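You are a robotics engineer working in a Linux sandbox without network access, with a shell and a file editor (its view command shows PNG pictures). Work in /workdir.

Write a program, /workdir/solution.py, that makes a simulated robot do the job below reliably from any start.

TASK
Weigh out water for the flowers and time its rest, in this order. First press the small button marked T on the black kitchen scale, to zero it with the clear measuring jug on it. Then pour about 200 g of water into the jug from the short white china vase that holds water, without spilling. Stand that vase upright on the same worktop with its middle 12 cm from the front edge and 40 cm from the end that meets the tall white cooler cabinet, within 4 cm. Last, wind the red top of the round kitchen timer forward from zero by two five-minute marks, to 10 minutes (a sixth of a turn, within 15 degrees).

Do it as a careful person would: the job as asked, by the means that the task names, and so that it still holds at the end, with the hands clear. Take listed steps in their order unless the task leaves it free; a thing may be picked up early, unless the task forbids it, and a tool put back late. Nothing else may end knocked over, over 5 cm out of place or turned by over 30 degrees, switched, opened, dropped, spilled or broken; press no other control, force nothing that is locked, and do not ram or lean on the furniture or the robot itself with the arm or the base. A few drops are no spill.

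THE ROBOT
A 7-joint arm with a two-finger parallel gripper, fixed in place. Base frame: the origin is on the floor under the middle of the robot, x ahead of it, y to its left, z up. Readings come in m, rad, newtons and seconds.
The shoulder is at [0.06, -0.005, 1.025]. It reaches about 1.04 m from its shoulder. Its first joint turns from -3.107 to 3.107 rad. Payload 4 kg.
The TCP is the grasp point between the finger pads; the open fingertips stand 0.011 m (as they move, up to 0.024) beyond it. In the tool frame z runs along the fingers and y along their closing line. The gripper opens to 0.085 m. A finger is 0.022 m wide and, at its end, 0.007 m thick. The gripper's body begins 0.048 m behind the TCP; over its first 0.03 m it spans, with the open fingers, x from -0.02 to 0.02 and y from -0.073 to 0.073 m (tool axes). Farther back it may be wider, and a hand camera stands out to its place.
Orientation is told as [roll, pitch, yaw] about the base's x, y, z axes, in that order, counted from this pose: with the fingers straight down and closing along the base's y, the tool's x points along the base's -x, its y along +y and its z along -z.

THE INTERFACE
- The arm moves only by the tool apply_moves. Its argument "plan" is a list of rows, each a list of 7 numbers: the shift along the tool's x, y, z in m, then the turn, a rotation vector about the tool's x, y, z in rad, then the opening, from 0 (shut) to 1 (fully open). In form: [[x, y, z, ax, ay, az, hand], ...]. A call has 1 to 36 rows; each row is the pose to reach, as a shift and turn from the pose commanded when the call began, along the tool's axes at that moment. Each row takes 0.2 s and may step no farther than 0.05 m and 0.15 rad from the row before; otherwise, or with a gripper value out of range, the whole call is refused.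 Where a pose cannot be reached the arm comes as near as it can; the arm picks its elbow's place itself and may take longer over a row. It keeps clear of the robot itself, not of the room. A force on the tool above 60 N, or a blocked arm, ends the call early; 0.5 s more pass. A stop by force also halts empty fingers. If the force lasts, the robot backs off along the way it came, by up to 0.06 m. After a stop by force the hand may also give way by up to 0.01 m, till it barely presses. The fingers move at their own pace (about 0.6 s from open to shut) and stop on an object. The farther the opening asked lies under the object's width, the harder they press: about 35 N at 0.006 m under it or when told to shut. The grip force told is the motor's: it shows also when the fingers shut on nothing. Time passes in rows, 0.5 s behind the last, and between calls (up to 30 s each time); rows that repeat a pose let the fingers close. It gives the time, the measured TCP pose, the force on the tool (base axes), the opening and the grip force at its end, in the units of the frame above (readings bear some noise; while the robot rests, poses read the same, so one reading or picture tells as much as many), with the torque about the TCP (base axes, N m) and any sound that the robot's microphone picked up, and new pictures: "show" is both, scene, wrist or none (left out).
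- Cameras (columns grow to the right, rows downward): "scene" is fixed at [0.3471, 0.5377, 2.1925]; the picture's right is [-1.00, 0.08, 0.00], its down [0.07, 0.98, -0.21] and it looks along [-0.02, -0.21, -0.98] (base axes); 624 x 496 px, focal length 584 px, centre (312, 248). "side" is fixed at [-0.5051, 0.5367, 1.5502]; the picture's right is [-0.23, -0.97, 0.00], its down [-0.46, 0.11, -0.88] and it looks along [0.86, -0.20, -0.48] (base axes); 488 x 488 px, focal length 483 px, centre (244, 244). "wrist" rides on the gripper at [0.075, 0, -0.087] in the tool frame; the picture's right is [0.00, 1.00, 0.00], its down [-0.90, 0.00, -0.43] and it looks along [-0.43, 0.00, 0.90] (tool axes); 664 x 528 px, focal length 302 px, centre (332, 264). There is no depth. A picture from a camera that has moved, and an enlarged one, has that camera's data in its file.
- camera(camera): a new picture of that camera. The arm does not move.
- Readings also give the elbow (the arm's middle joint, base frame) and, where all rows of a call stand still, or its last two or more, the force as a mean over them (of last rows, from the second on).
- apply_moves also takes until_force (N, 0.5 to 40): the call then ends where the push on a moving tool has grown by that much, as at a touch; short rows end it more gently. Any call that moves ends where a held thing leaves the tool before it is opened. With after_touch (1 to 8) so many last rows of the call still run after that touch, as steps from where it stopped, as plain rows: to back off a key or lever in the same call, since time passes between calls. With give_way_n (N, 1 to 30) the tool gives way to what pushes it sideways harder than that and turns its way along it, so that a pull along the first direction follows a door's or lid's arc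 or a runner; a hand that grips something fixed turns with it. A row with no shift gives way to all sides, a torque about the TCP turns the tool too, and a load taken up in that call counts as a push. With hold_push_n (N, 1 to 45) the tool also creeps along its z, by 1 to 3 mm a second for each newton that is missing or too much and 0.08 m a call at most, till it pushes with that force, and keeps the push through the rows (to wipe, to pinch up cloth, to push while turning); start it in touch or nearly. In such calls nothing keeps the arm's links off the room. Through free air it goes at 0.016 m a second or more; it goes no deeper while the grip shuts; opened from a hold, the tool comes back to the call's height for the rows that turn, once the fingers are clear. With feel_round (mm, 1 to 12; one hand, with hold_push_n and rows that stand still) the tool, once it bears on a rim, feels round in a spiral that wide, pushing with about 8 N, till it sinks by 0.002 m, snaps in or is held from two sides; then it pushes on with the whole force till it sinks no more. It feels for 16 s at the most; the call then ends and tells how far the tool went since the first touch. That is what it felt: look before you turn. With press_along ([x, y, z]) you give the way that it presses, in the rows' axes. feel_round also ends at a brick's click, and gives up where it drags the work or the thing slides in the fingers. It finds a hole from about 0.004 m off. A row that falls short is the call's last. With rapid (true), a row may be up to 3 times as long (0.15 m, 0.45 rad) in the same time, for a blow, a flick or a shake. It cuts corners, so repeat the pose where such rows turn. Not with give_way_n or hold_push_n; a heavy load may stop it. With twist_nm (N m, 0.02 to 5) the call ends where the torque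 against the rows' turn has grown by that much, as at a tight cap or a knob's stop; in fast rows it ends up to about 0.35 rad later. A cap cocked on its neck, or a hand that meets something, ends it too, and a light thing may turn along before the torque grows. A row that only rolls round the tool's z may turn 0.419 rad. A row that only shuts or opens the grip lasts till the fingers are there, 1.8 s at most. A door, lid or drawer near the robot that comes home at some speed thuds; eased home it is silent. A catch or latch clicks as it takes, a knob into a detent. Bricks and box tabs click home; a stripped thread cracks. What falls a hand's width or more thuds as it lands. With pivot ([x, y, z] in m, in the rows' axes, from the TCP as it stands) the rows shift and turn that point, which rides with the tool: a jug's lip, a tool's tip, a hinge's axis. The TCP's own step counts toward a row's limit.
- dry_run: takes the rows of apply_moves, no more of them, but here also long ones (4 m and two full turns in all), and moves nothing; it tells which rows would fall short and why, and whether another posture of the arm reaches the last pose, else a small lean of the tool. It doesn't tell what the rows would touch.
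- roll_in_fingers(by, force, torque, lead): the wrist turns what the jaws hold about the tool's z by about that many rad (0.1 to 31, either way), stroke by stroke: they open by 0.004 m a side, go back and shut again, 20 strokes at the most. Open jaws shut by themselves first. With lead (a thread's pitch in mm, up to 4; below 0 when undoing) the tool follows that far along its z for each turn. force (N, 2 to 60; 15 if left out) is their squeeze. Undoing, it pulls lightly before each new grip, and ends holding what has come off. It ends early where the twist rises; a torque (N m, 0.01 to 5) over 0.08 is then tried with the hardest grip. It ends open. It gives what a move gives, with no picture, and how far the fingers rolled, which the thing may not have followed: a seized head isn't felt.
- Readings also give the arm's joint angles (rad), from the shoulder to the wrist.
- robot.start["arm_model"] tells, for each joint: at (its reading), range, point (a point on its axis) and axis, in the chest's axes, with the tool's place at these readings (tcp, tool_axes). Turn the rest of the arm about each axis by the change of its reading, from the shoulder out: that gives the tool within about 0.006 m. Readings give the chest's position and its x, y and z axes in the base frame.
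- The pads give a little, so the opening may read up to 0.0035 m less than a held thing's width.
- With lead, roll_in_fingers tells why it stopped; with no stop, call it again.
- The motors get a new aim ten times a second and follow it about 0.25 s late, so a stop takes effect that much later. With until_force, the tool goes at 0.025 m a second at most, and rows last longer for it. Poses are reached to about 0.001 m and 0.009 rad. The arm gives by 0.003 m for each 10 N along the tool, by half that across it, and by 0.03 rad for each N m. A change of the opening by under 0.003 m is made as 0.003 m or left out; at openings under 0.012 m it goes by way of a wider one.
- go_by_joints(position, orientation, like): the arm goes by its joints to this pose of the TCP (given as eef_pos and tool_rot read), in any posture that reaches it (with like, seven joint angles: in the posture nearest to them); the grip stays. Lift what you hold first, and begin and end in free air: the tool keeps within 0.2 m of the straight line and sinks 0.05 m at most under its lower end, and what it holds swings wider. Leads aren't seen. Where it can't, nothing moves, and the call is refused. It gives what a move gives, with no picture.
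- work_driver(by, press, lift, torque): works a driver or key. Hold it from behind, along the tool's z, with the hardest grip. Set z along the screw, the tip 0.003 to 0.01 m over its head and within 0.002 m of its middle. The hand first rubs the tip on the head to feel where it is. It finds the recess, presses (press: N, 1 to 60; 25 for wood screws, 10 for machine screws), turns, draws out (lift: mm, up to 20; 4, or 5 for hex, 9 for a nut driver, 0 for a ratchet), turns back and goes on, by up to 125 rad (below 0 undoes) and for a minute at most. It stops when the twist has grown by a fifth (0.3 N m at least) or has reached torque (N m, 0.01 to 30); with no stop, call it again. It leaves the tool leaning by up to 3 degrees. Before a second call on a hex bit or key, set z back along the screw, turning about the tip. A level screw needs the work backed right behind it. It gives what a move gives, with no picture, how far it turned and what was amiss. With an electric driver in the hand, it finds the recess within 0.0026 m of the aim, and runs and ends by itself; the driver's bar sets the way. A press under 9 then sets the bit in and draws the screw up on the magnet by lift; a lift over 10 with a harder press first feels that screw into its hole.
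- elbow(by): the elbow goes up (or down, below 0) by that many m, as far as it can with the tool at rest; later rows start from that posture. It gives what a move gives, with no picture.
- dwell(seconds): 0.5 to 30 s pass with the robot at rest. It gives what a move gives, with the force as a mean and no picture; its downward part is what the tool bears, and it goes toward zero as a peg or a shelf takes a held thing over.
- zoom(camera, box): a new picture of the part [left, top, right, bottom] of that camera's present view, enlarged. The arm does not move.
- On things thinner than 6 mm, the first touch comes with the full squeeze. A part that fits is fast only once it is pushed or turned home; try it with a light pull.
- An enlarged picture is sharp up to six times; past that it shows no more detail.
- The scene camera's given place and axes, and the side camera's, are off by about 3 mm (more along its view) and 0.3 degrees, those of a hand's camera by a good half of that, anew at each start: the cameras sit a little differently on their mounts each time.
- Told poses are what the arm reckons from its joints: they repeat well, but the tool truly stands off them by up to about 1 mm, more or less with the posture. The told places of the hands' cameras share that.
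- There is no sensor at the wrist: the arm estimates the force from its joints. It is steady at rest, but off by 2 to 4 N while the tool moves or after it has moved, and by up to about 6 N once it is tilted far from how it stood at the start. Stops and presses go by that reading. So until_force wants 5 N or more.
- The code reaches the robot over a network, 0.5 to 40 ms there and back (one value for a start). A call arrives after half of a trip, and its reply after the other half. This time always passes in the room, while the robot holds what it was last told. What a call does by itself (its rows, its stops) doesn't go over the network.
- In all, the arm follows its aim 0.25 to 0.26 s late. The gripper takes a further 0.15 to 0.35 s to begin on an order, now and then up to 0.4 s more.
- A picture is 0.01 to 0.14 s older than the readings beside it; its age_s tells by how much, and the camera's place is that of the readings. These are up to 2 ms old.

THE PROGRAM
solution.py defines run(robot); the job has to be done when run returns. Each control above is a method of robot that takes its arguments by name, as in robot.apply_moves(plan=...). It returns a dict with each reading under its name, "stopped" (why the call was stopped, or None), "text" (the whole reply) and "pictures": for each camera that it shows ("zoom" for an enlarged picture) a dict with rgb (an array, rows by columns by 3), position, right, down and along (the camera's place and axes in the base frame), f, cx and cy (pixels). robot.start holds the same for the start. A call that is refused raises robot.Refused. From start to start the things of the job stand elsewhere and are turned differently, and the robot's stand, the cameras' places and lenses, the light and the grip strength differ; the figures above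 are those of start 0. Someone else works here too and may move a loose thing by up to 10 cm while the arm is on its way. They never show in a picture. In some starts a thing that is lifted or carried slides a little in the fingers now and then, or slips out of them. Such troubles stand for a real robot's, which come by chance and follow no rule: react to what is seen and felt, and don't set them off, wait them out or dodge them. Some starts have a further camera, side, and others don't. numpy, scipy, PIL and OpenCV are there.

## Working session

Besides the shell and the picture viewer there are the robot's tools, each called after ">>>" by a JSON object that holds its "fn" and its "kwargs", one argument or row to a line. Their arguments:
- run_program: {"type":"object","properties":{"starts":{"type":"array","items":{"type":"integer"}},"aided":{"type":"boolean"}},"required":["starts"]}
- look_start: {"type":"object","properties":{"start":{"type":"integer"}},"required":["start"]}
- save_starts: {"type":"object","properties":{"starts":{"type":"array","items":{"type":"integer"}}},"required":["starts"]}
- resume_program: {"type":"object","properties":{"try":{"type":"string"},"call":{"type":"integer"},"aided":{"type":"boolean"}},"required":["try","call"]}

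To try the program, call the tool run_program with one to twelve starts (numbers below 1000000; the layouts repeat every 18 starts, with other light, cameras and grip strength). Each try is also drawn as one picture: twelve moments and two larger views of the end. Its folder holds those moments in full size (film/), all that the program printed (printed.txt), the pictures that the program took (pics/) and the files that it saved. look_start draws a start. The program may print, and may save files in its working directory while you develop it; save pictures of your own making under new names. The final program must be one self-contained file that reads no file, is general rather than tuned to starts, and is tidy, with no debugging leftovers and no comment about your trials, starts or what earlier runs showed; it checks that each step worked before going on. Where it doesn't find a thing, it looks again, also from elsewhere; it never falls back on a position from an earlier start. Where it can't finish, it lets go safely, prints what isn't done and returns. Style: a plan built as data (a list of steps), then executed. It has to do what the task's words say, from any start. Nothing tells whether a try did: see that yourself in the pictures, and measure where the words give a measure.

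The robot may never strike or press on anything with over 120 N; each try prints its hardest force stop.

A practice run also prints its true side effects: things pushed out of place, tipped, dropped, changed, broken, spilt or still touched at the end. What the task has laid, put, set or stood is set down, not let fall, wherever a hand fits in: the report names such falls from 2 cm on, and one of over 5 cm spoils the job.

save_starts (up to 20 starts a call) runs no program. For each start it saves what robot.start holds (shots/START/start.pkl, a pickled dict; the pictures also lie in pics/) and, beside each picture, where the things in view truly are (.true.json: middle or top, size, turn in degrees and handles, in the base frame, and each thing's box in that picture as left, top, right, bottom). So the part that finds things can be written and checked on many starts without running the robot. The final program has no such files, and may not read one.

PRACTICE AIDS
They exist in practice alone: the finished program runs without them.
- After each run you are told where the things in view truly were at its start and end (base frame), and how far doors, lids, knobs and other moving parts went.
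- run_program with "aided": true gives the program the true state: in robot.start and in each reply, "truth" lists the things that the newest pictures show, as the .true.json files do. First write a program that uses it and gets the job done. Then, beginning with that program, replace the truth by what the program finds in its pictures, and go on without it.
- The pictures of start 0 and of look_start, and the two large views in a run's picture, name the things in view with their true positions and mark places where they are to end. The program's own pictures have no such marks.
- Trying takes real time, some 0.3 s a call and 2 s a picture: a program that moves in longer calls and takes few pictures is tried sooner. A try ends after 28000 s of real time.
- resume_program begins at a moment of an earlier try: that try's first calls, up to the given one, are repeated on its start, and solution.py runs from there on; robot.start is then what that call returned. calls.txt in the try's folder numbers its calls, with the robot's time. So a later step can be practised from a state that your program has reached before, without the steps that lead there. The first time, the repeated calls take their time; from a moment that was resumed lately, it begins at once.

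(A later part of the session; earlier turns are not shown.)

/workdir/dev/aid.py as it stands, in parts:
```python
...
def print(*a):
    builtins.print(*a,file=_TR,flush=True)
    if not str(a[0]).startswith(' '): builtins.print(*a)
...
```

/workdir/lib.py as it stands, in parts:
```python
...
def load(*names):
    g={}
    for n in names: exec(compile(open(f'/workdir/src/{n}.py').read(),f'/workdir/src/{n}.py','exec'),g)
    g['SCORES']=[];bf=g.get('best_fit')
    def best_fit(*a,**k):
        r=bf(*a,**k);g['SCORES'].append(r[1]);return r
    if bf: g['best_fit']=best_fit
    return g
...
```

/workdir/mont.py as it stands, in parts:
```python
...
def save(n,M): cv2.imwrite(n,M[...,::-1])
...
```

View /workdir/runs/020_start4067/film.png

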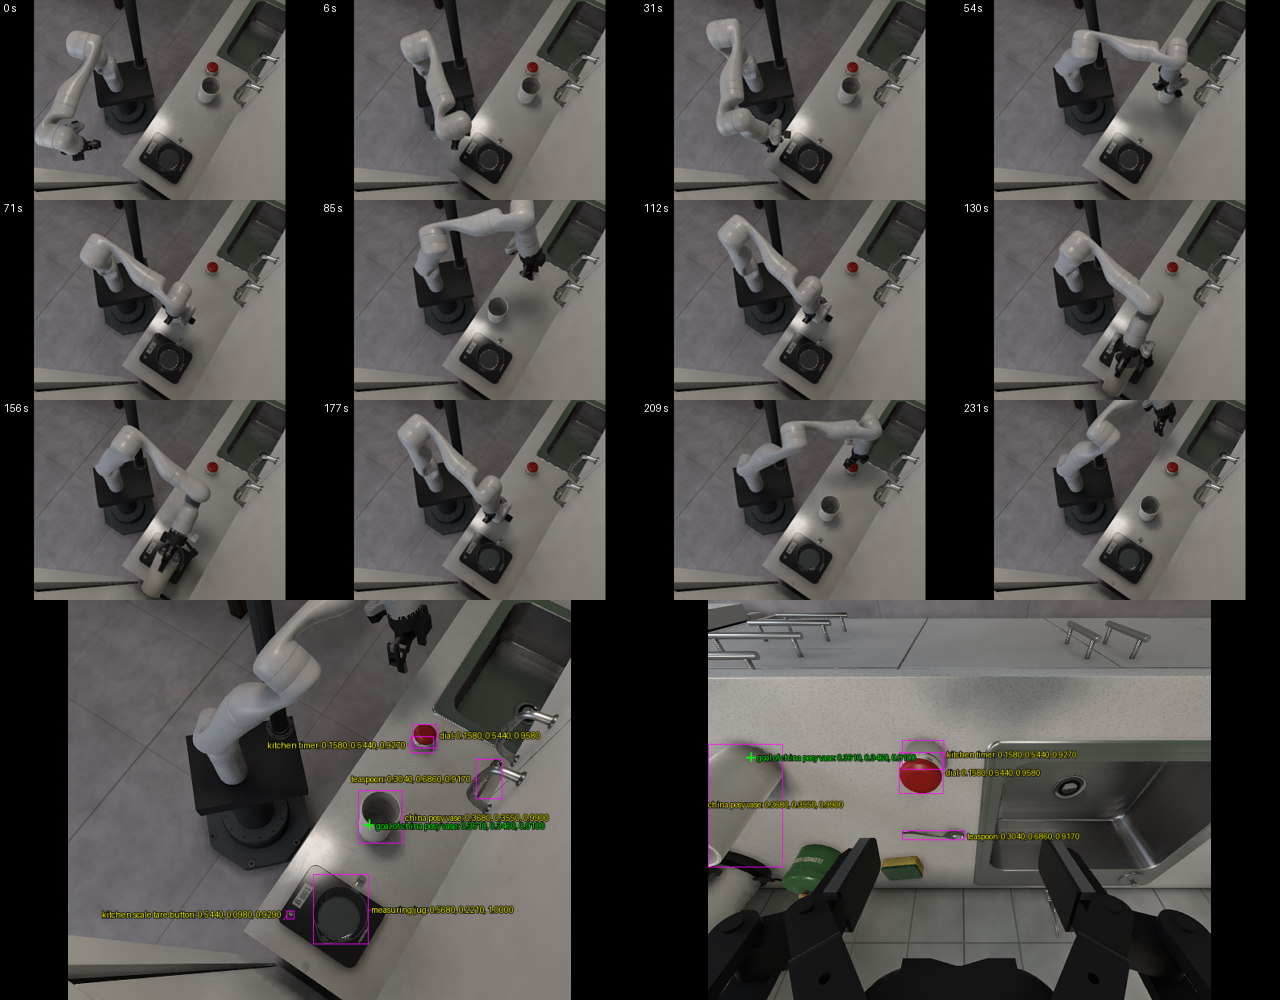

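```bash
cd /workdir && ls runs/020_start4067 runs/020_start4067/film runs/020_start4067/pics | head -120 && cat runs/020_start4067/calls.txt | cut -c1-150 | sed -n 20,75p
python3 - <<'E'
import numpy as np
# worktop top marker (x, y, turn) and true vase end, from the run's report
D={111:(.509,.464,-45,.357,.346),140:(.432,.588,0,.41,.401),206:(.509,.534,-45,.352,.407),315:(.545,.428,-45,.378,.305),429:(.509,.464,-45,.359,.343),523:(.474,.428,-45,.323,.305),634:(.509,.464,-45,.359,.344),745:(.688,.018,-90,.498,.041),858:(.464,-.439,-135,.347,-.288),4067:(.509,.464,-45,.368,.355),53021:(.509,.464,-45,.359,.341),654324:(.545,.428,-45,.392,.31)}
for s,(x,y,t,vx,vy) in D.items():
    a=np.radians(t);d=np.array([vx-x,vy-y]);print(s,np.round([d@[np.cos(a),np.sin(a)],d@[-np.sin(a),np.cos(a)]],3))
E
```

```text
runs/020_start4067:
calls.txt
film
film.png
pics
printed.txt
solution.py

runs/020_start4067/film:
00_0s.png
01_6s.png
02_31s.png
03_54s.png
04_71s.png
05_85s.png
06_112s.png
07_130s.png
08_156s.png
09_177s.png
10_209s.png
11_231s.png

runs/020_start4067/pics:
000_scene.json
000_scene.png
000_side.json
000_side.png
000_wrist.json
000_wrist.png
001_scene.json
001_scene.png
005_wrist.json
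005_wrist.png
009_wrist.json
009_wrist.png
016_wrist.json
016_wrist.png
017_zoom.json
017_zoom.png
021_wrist.json
021_wrist.png
025_wrist.json
025_wrist.png
027_wrist.json
027_wrist.png
033_wrist.json
033_wrist.png
036_wrist.json
036_wrist.png
038_wrist.json
038_wrist.png
040_wrist.json
040_wrist.png
043_wrist.json
043_wrist.png
051_wrist.json
051_wrist.png
055_wrist.json
055_wrist.png
057_wrist.json
057_wrist.png
063_wrist.json
063_wrist.png
065_wrist.json
065_wrist.png
068_wrist.json
068_wrist.png
069_wrist.json
069_wrist.png
071_wrist.json
071_wrist.png
074_wrist.json
074_wrist.png
076_wrist.json
076_wrist.png
078_zoom.json
078_zoom.png
079_zoom.json
079_zoom.png
082_wrist.json
082_wrist.png
084_zoom.json
084_zoom.png
086_wrist.json
086_wrist.png
089_zoom.json
089_zoom.png
091_wrist.json
091_wrist.png
093_zoom.json
093_zoom.png
096_wrist.json
096_wrist.png
098_zoom.json
098_zoom.png
100_wrist.json
100_wrist.png
103_zoom.json
103_zoom.png
105_wrist.json
105_wrist.png
107_zoom.json
107_zoom.png
109_zoom.json
109_zoom.png
112_wrist.json
112_wrist.png
114_wrist.json
114_wrist.png
117_wrist.json
117_wrist.png
118_zoom.json
118_zoom.png
120_wrist.json
120_wrist.png
126_wrist.json
126_wrist.png
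130_wrist.json
130_wrist.png
132_wrist.json
20 54.6 s apply_moves
21 54.6 s camera
22 58.6 s apply_moves
23 59.7 s apply_moves
24 60.8 s apply_moves
25 62.9 s apply_moves
26 62.9 s camera
27 65.6 s apply_moves
28 65.6 s camera
29 68.1 s apply_moves
30 68.1 s camera
31 69.3 s apply_moves
32 69.3 s camera
33 70.7 s apply_moves
34 70.7 s camera
35 72.2 s apply_moves
36 73.4 s apply_moves
37 74.5 s apply_moves
38 76.4 s apply_moves
39 84.9 s go_by_joints
40 84.9 s camera
41 87.9 s apply_moves
42 99.9 s go_by_joints
43 99.9 s camera
44 100.7 s apply_moves
45 100.7 s camera
46 104.7 s apply_moves
47 105.8 s apply_moves
48 106.9 s apply_moves
49 109.0 s apply_moves
50 109.0 s camera
51 110.6 s apply_moves
52 110.6 s camera
53 111.8 s apply_moves
54 111.8 s camera
55 112.1 s camera
56 117.6 s apply_moves
57 117.6 s camera
58 120.8 s apply_moves
59 120.8 s camera
60 123.9 s apply_moves
61 123.9 s camera
62 126.8 s dwell
63 126.8 s zoom
64 127.1 s zoom
65 129.9 s apply_moves
66 129.9 s camera
67 132.8 s dwell
68 132.8 s zoom
69 135.6 s apply_moves
70 135.6 s camera
71 138.5 s dwell
72 138.5 s zoom
73 141.3 s apply_moves
74 141.3 s camera
75 144.2 s dwell
111 [-0.024 -0.191]
140 [-0.022 -0.187]
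206 [-0.021 -0.201]
315 [-0.031 -0.205]
429 [-0.021 -0.192]
523 [-0.02  -0.194]
634 [-0.021 -0.191]
745 [-0.023 -0.19 ]
858 [-0.024 -0.19 ]
4067 [-0.023 -0.177]
53021 [-0.019 -0.193]
654324 [-0.025 -0.192]
```

```bash
cd /workdir && python3 - <<'E'
from PIL import Image, ImageDraw
import glob, json, numpy as np, os
ims=[Image.open(f'runs/020_start4067/pics/{n}_wrist.png').resize((498,396)) for n in ('033','036','038','040','043','063')]
M=Image.new('RGB',(1494,792))
for k,(i,n) in enumerate(zip(ims,('033','036','038','040','043','063'))):
    ImageDraw.Draw(i).text((5,5),n,fill='yellow'); M.paste(i,(k%3*498,k//3*396))
M.save('v/slide4067.png')
S=[111,140,206,315,429,523,634,745,858,4067,53021,654324]
M=Image.new('RGB',(1500,800))
for k,s in enumerate(S):
    zs=sorted(glob.glob(f'runs/020_start{s}/pics/*_zoom.png'))
    pick=None
    for z in zs:
        j=json.load(open(z[:-4]+'.json'))
        if j['position'][2]>1.45: pick=z
    i=Image.open(pick).convert('RGB').resize((250,250)); ImageDraw.Draw(i).text((4,4),f'{s} {os.path.basename(pick)}',fill='yellow')
    M.paste(i,(k%6*250,k//6*400))
    i=Image.open(zs[-1]).convert('RGB'); w,h=i.size; i=i.crop((0,int(h*.2),w,int(h*.8))).resize((250,150)); M.paste(i,(k%6*250,k//6*400+250))
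M.save('v/final_displays.png')
E
```

```text
(no output)
```

View /workdir/v/slide4067.png

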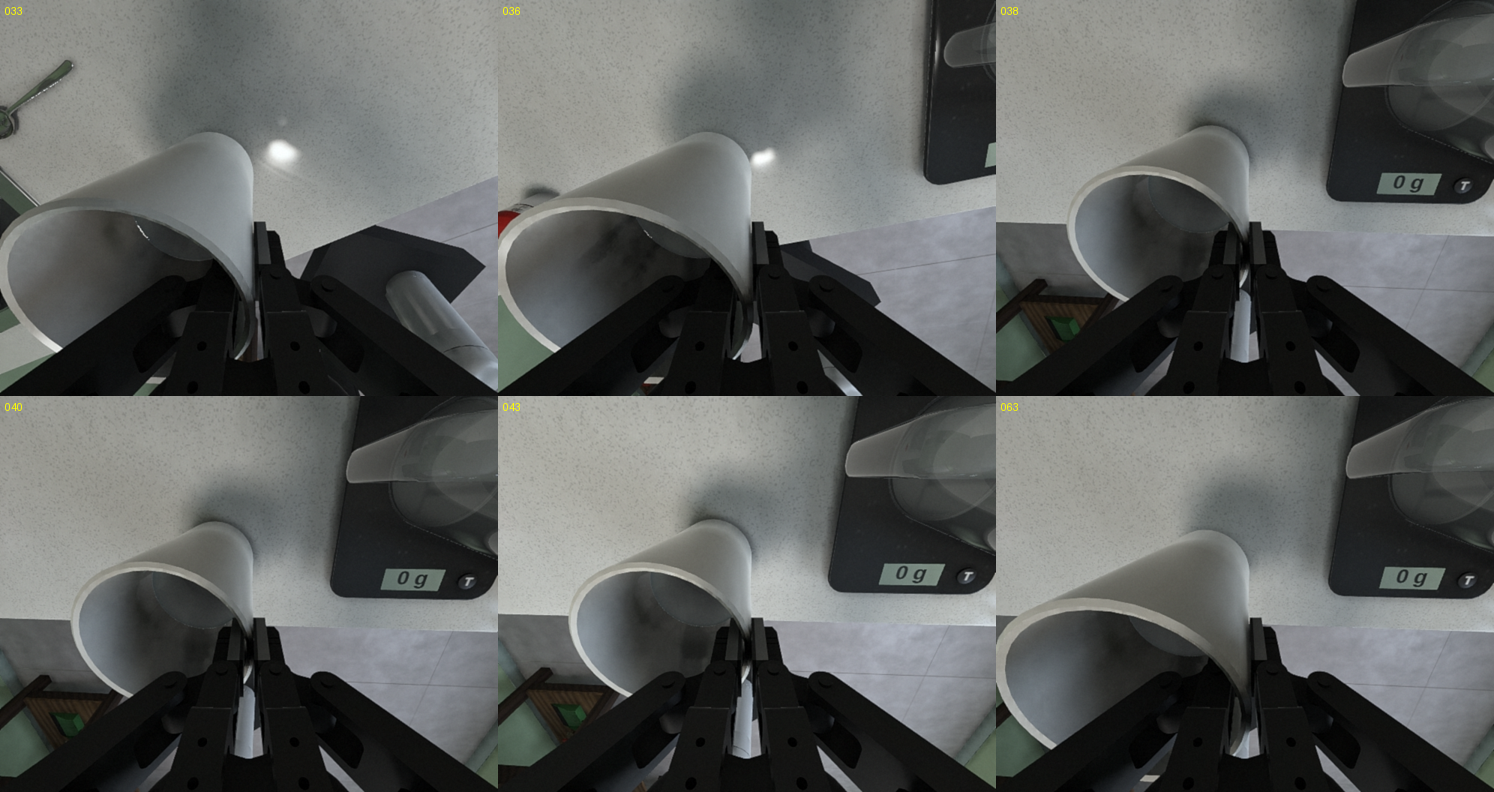

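View /workdir/v/final_displays.png

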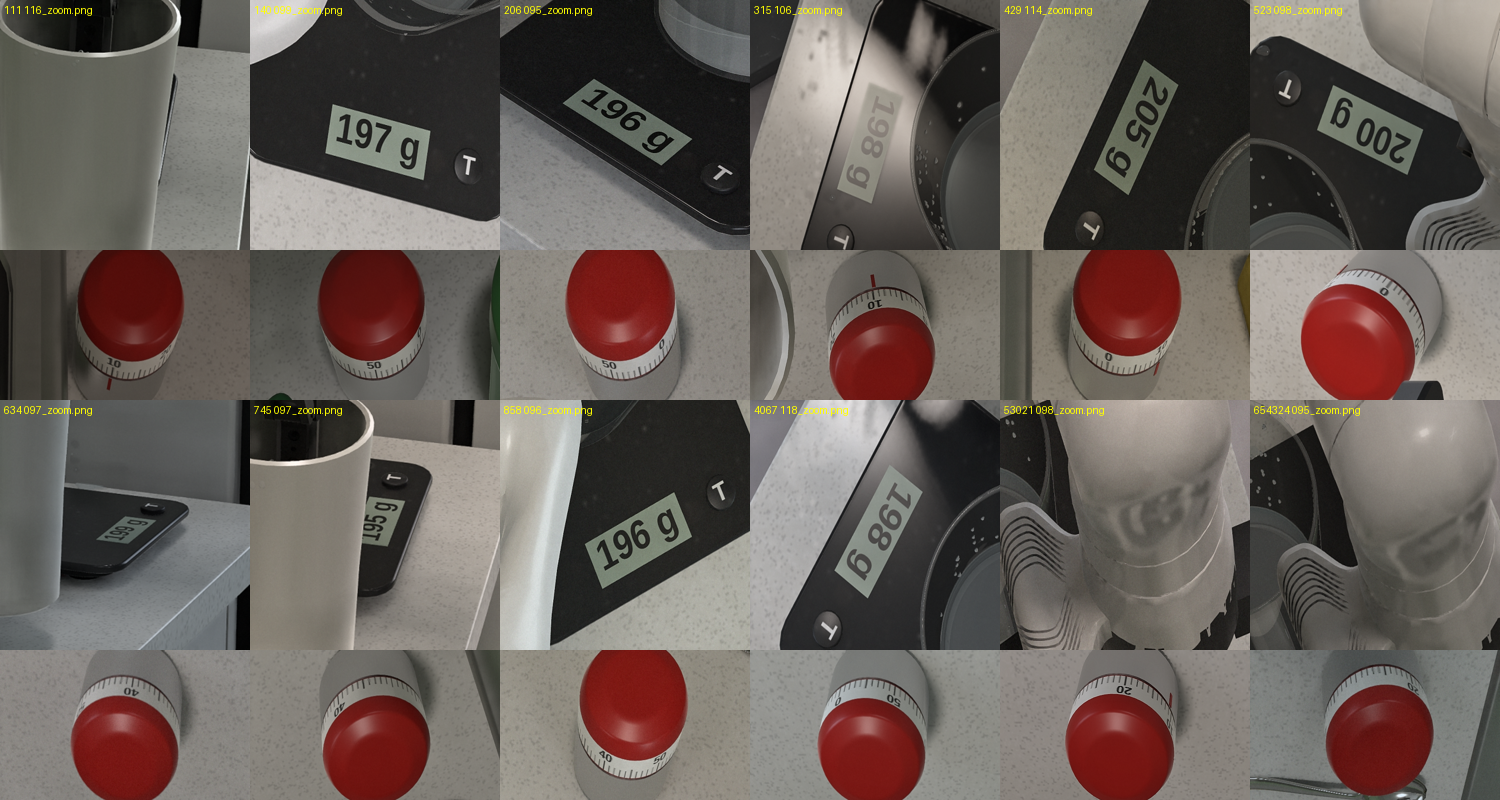

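```bash
cd /workdir && python3 - <<'E'
from PIL import Image, ImageDraw
import glob, json, os
M=Image.new('RGB',(1500,900))
for r,s in enumerate([111,53021,654324]):
    zs=sorted(glob.glob(f'runs/020_start{s}/pics/*_zoom.png'))[-5:]
    for k,z in enumerate(zs):
        i=Image.open(z).convert('RGB').resize((300,300)); ImageDraw.Draw(i).text((4,4),f'{s} {os.path.basename(z)}',fill='yellow'); M.paste(i,(k*300,r*300))
M.save('v/final_displays2.png')
E
cmp solution.py runs/020_start111/solution.py && echo same file
python3 - <<'E'
import ast,re
src=open('/workdir/solution.py').read()
tree=ast.parse(src)
names=set()
for n in ast.walk(tree):
    if isinstance(n,(ast.FunctionDef,ast.ClassDef)): names.add(n.name)
for n in tree.body:
    if isinstance(n,ast.Assign):
        for t in ast.walk(n):
            if isinstance(t,ast.Name) and isinstance(t.ctx,ast.Store): names.add(t.id)
    if isinstance(n,(ast.Import,ast.ImportFrom)):
        for a in n.names: names.add(a.asname or a.name)
print('used once only:',[x for x in names if len(re.findall(r'\b'+x+r'\b',src))<2])
print('file/debug words:',re.findall(r'\bopen\(|truth|imread|imwrite|pickle|\.save\(|TODO|debug',src))
E
```

```text
same file
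used once only: []
file/debug words: []
```

View /workdir/v/final_displays2.png

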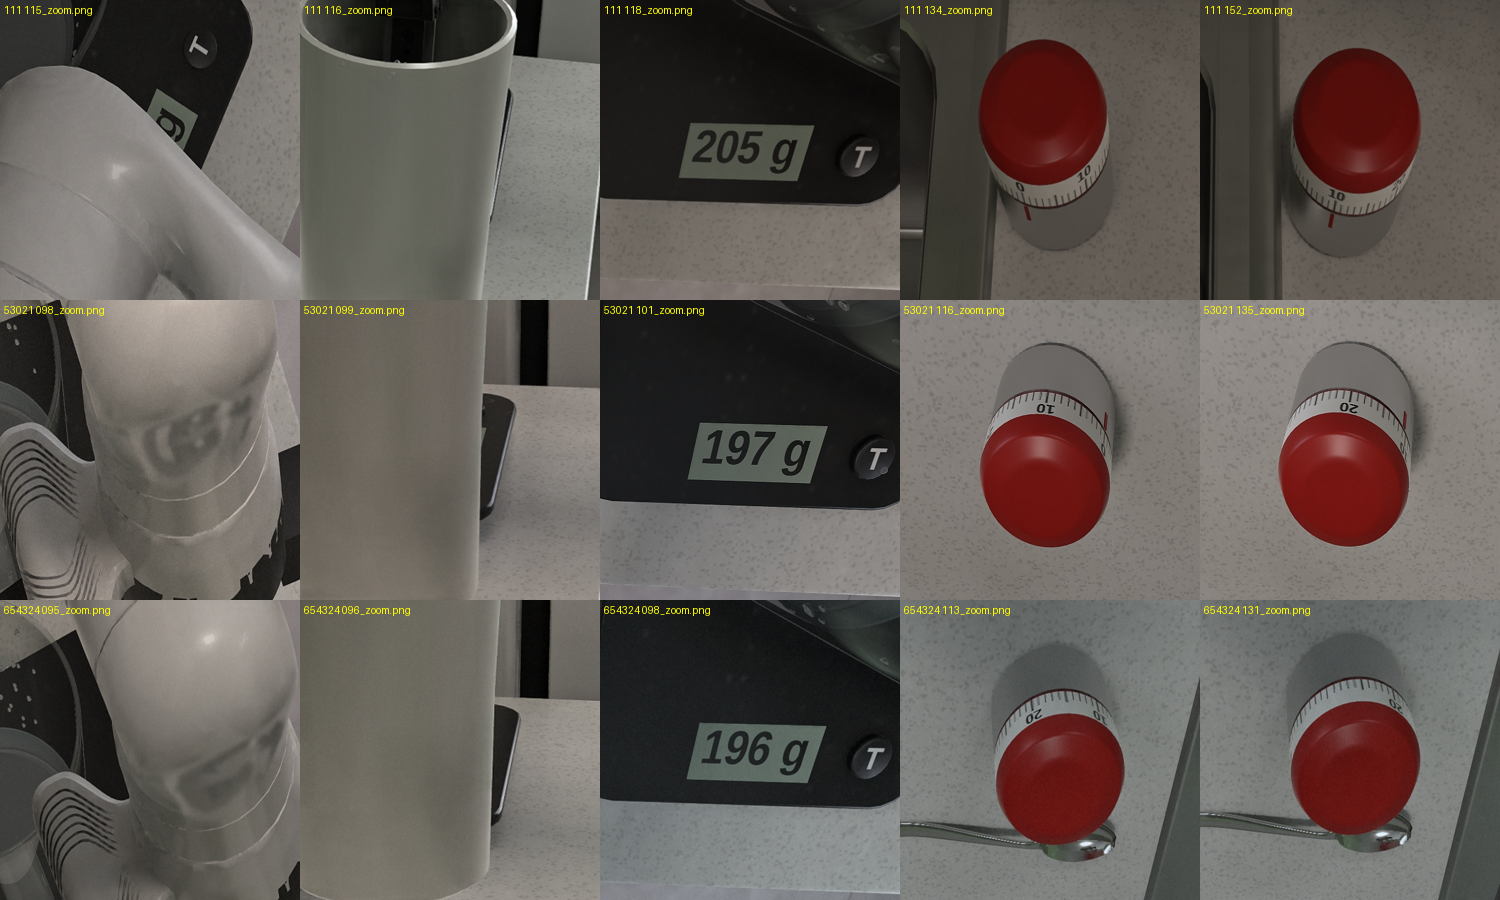

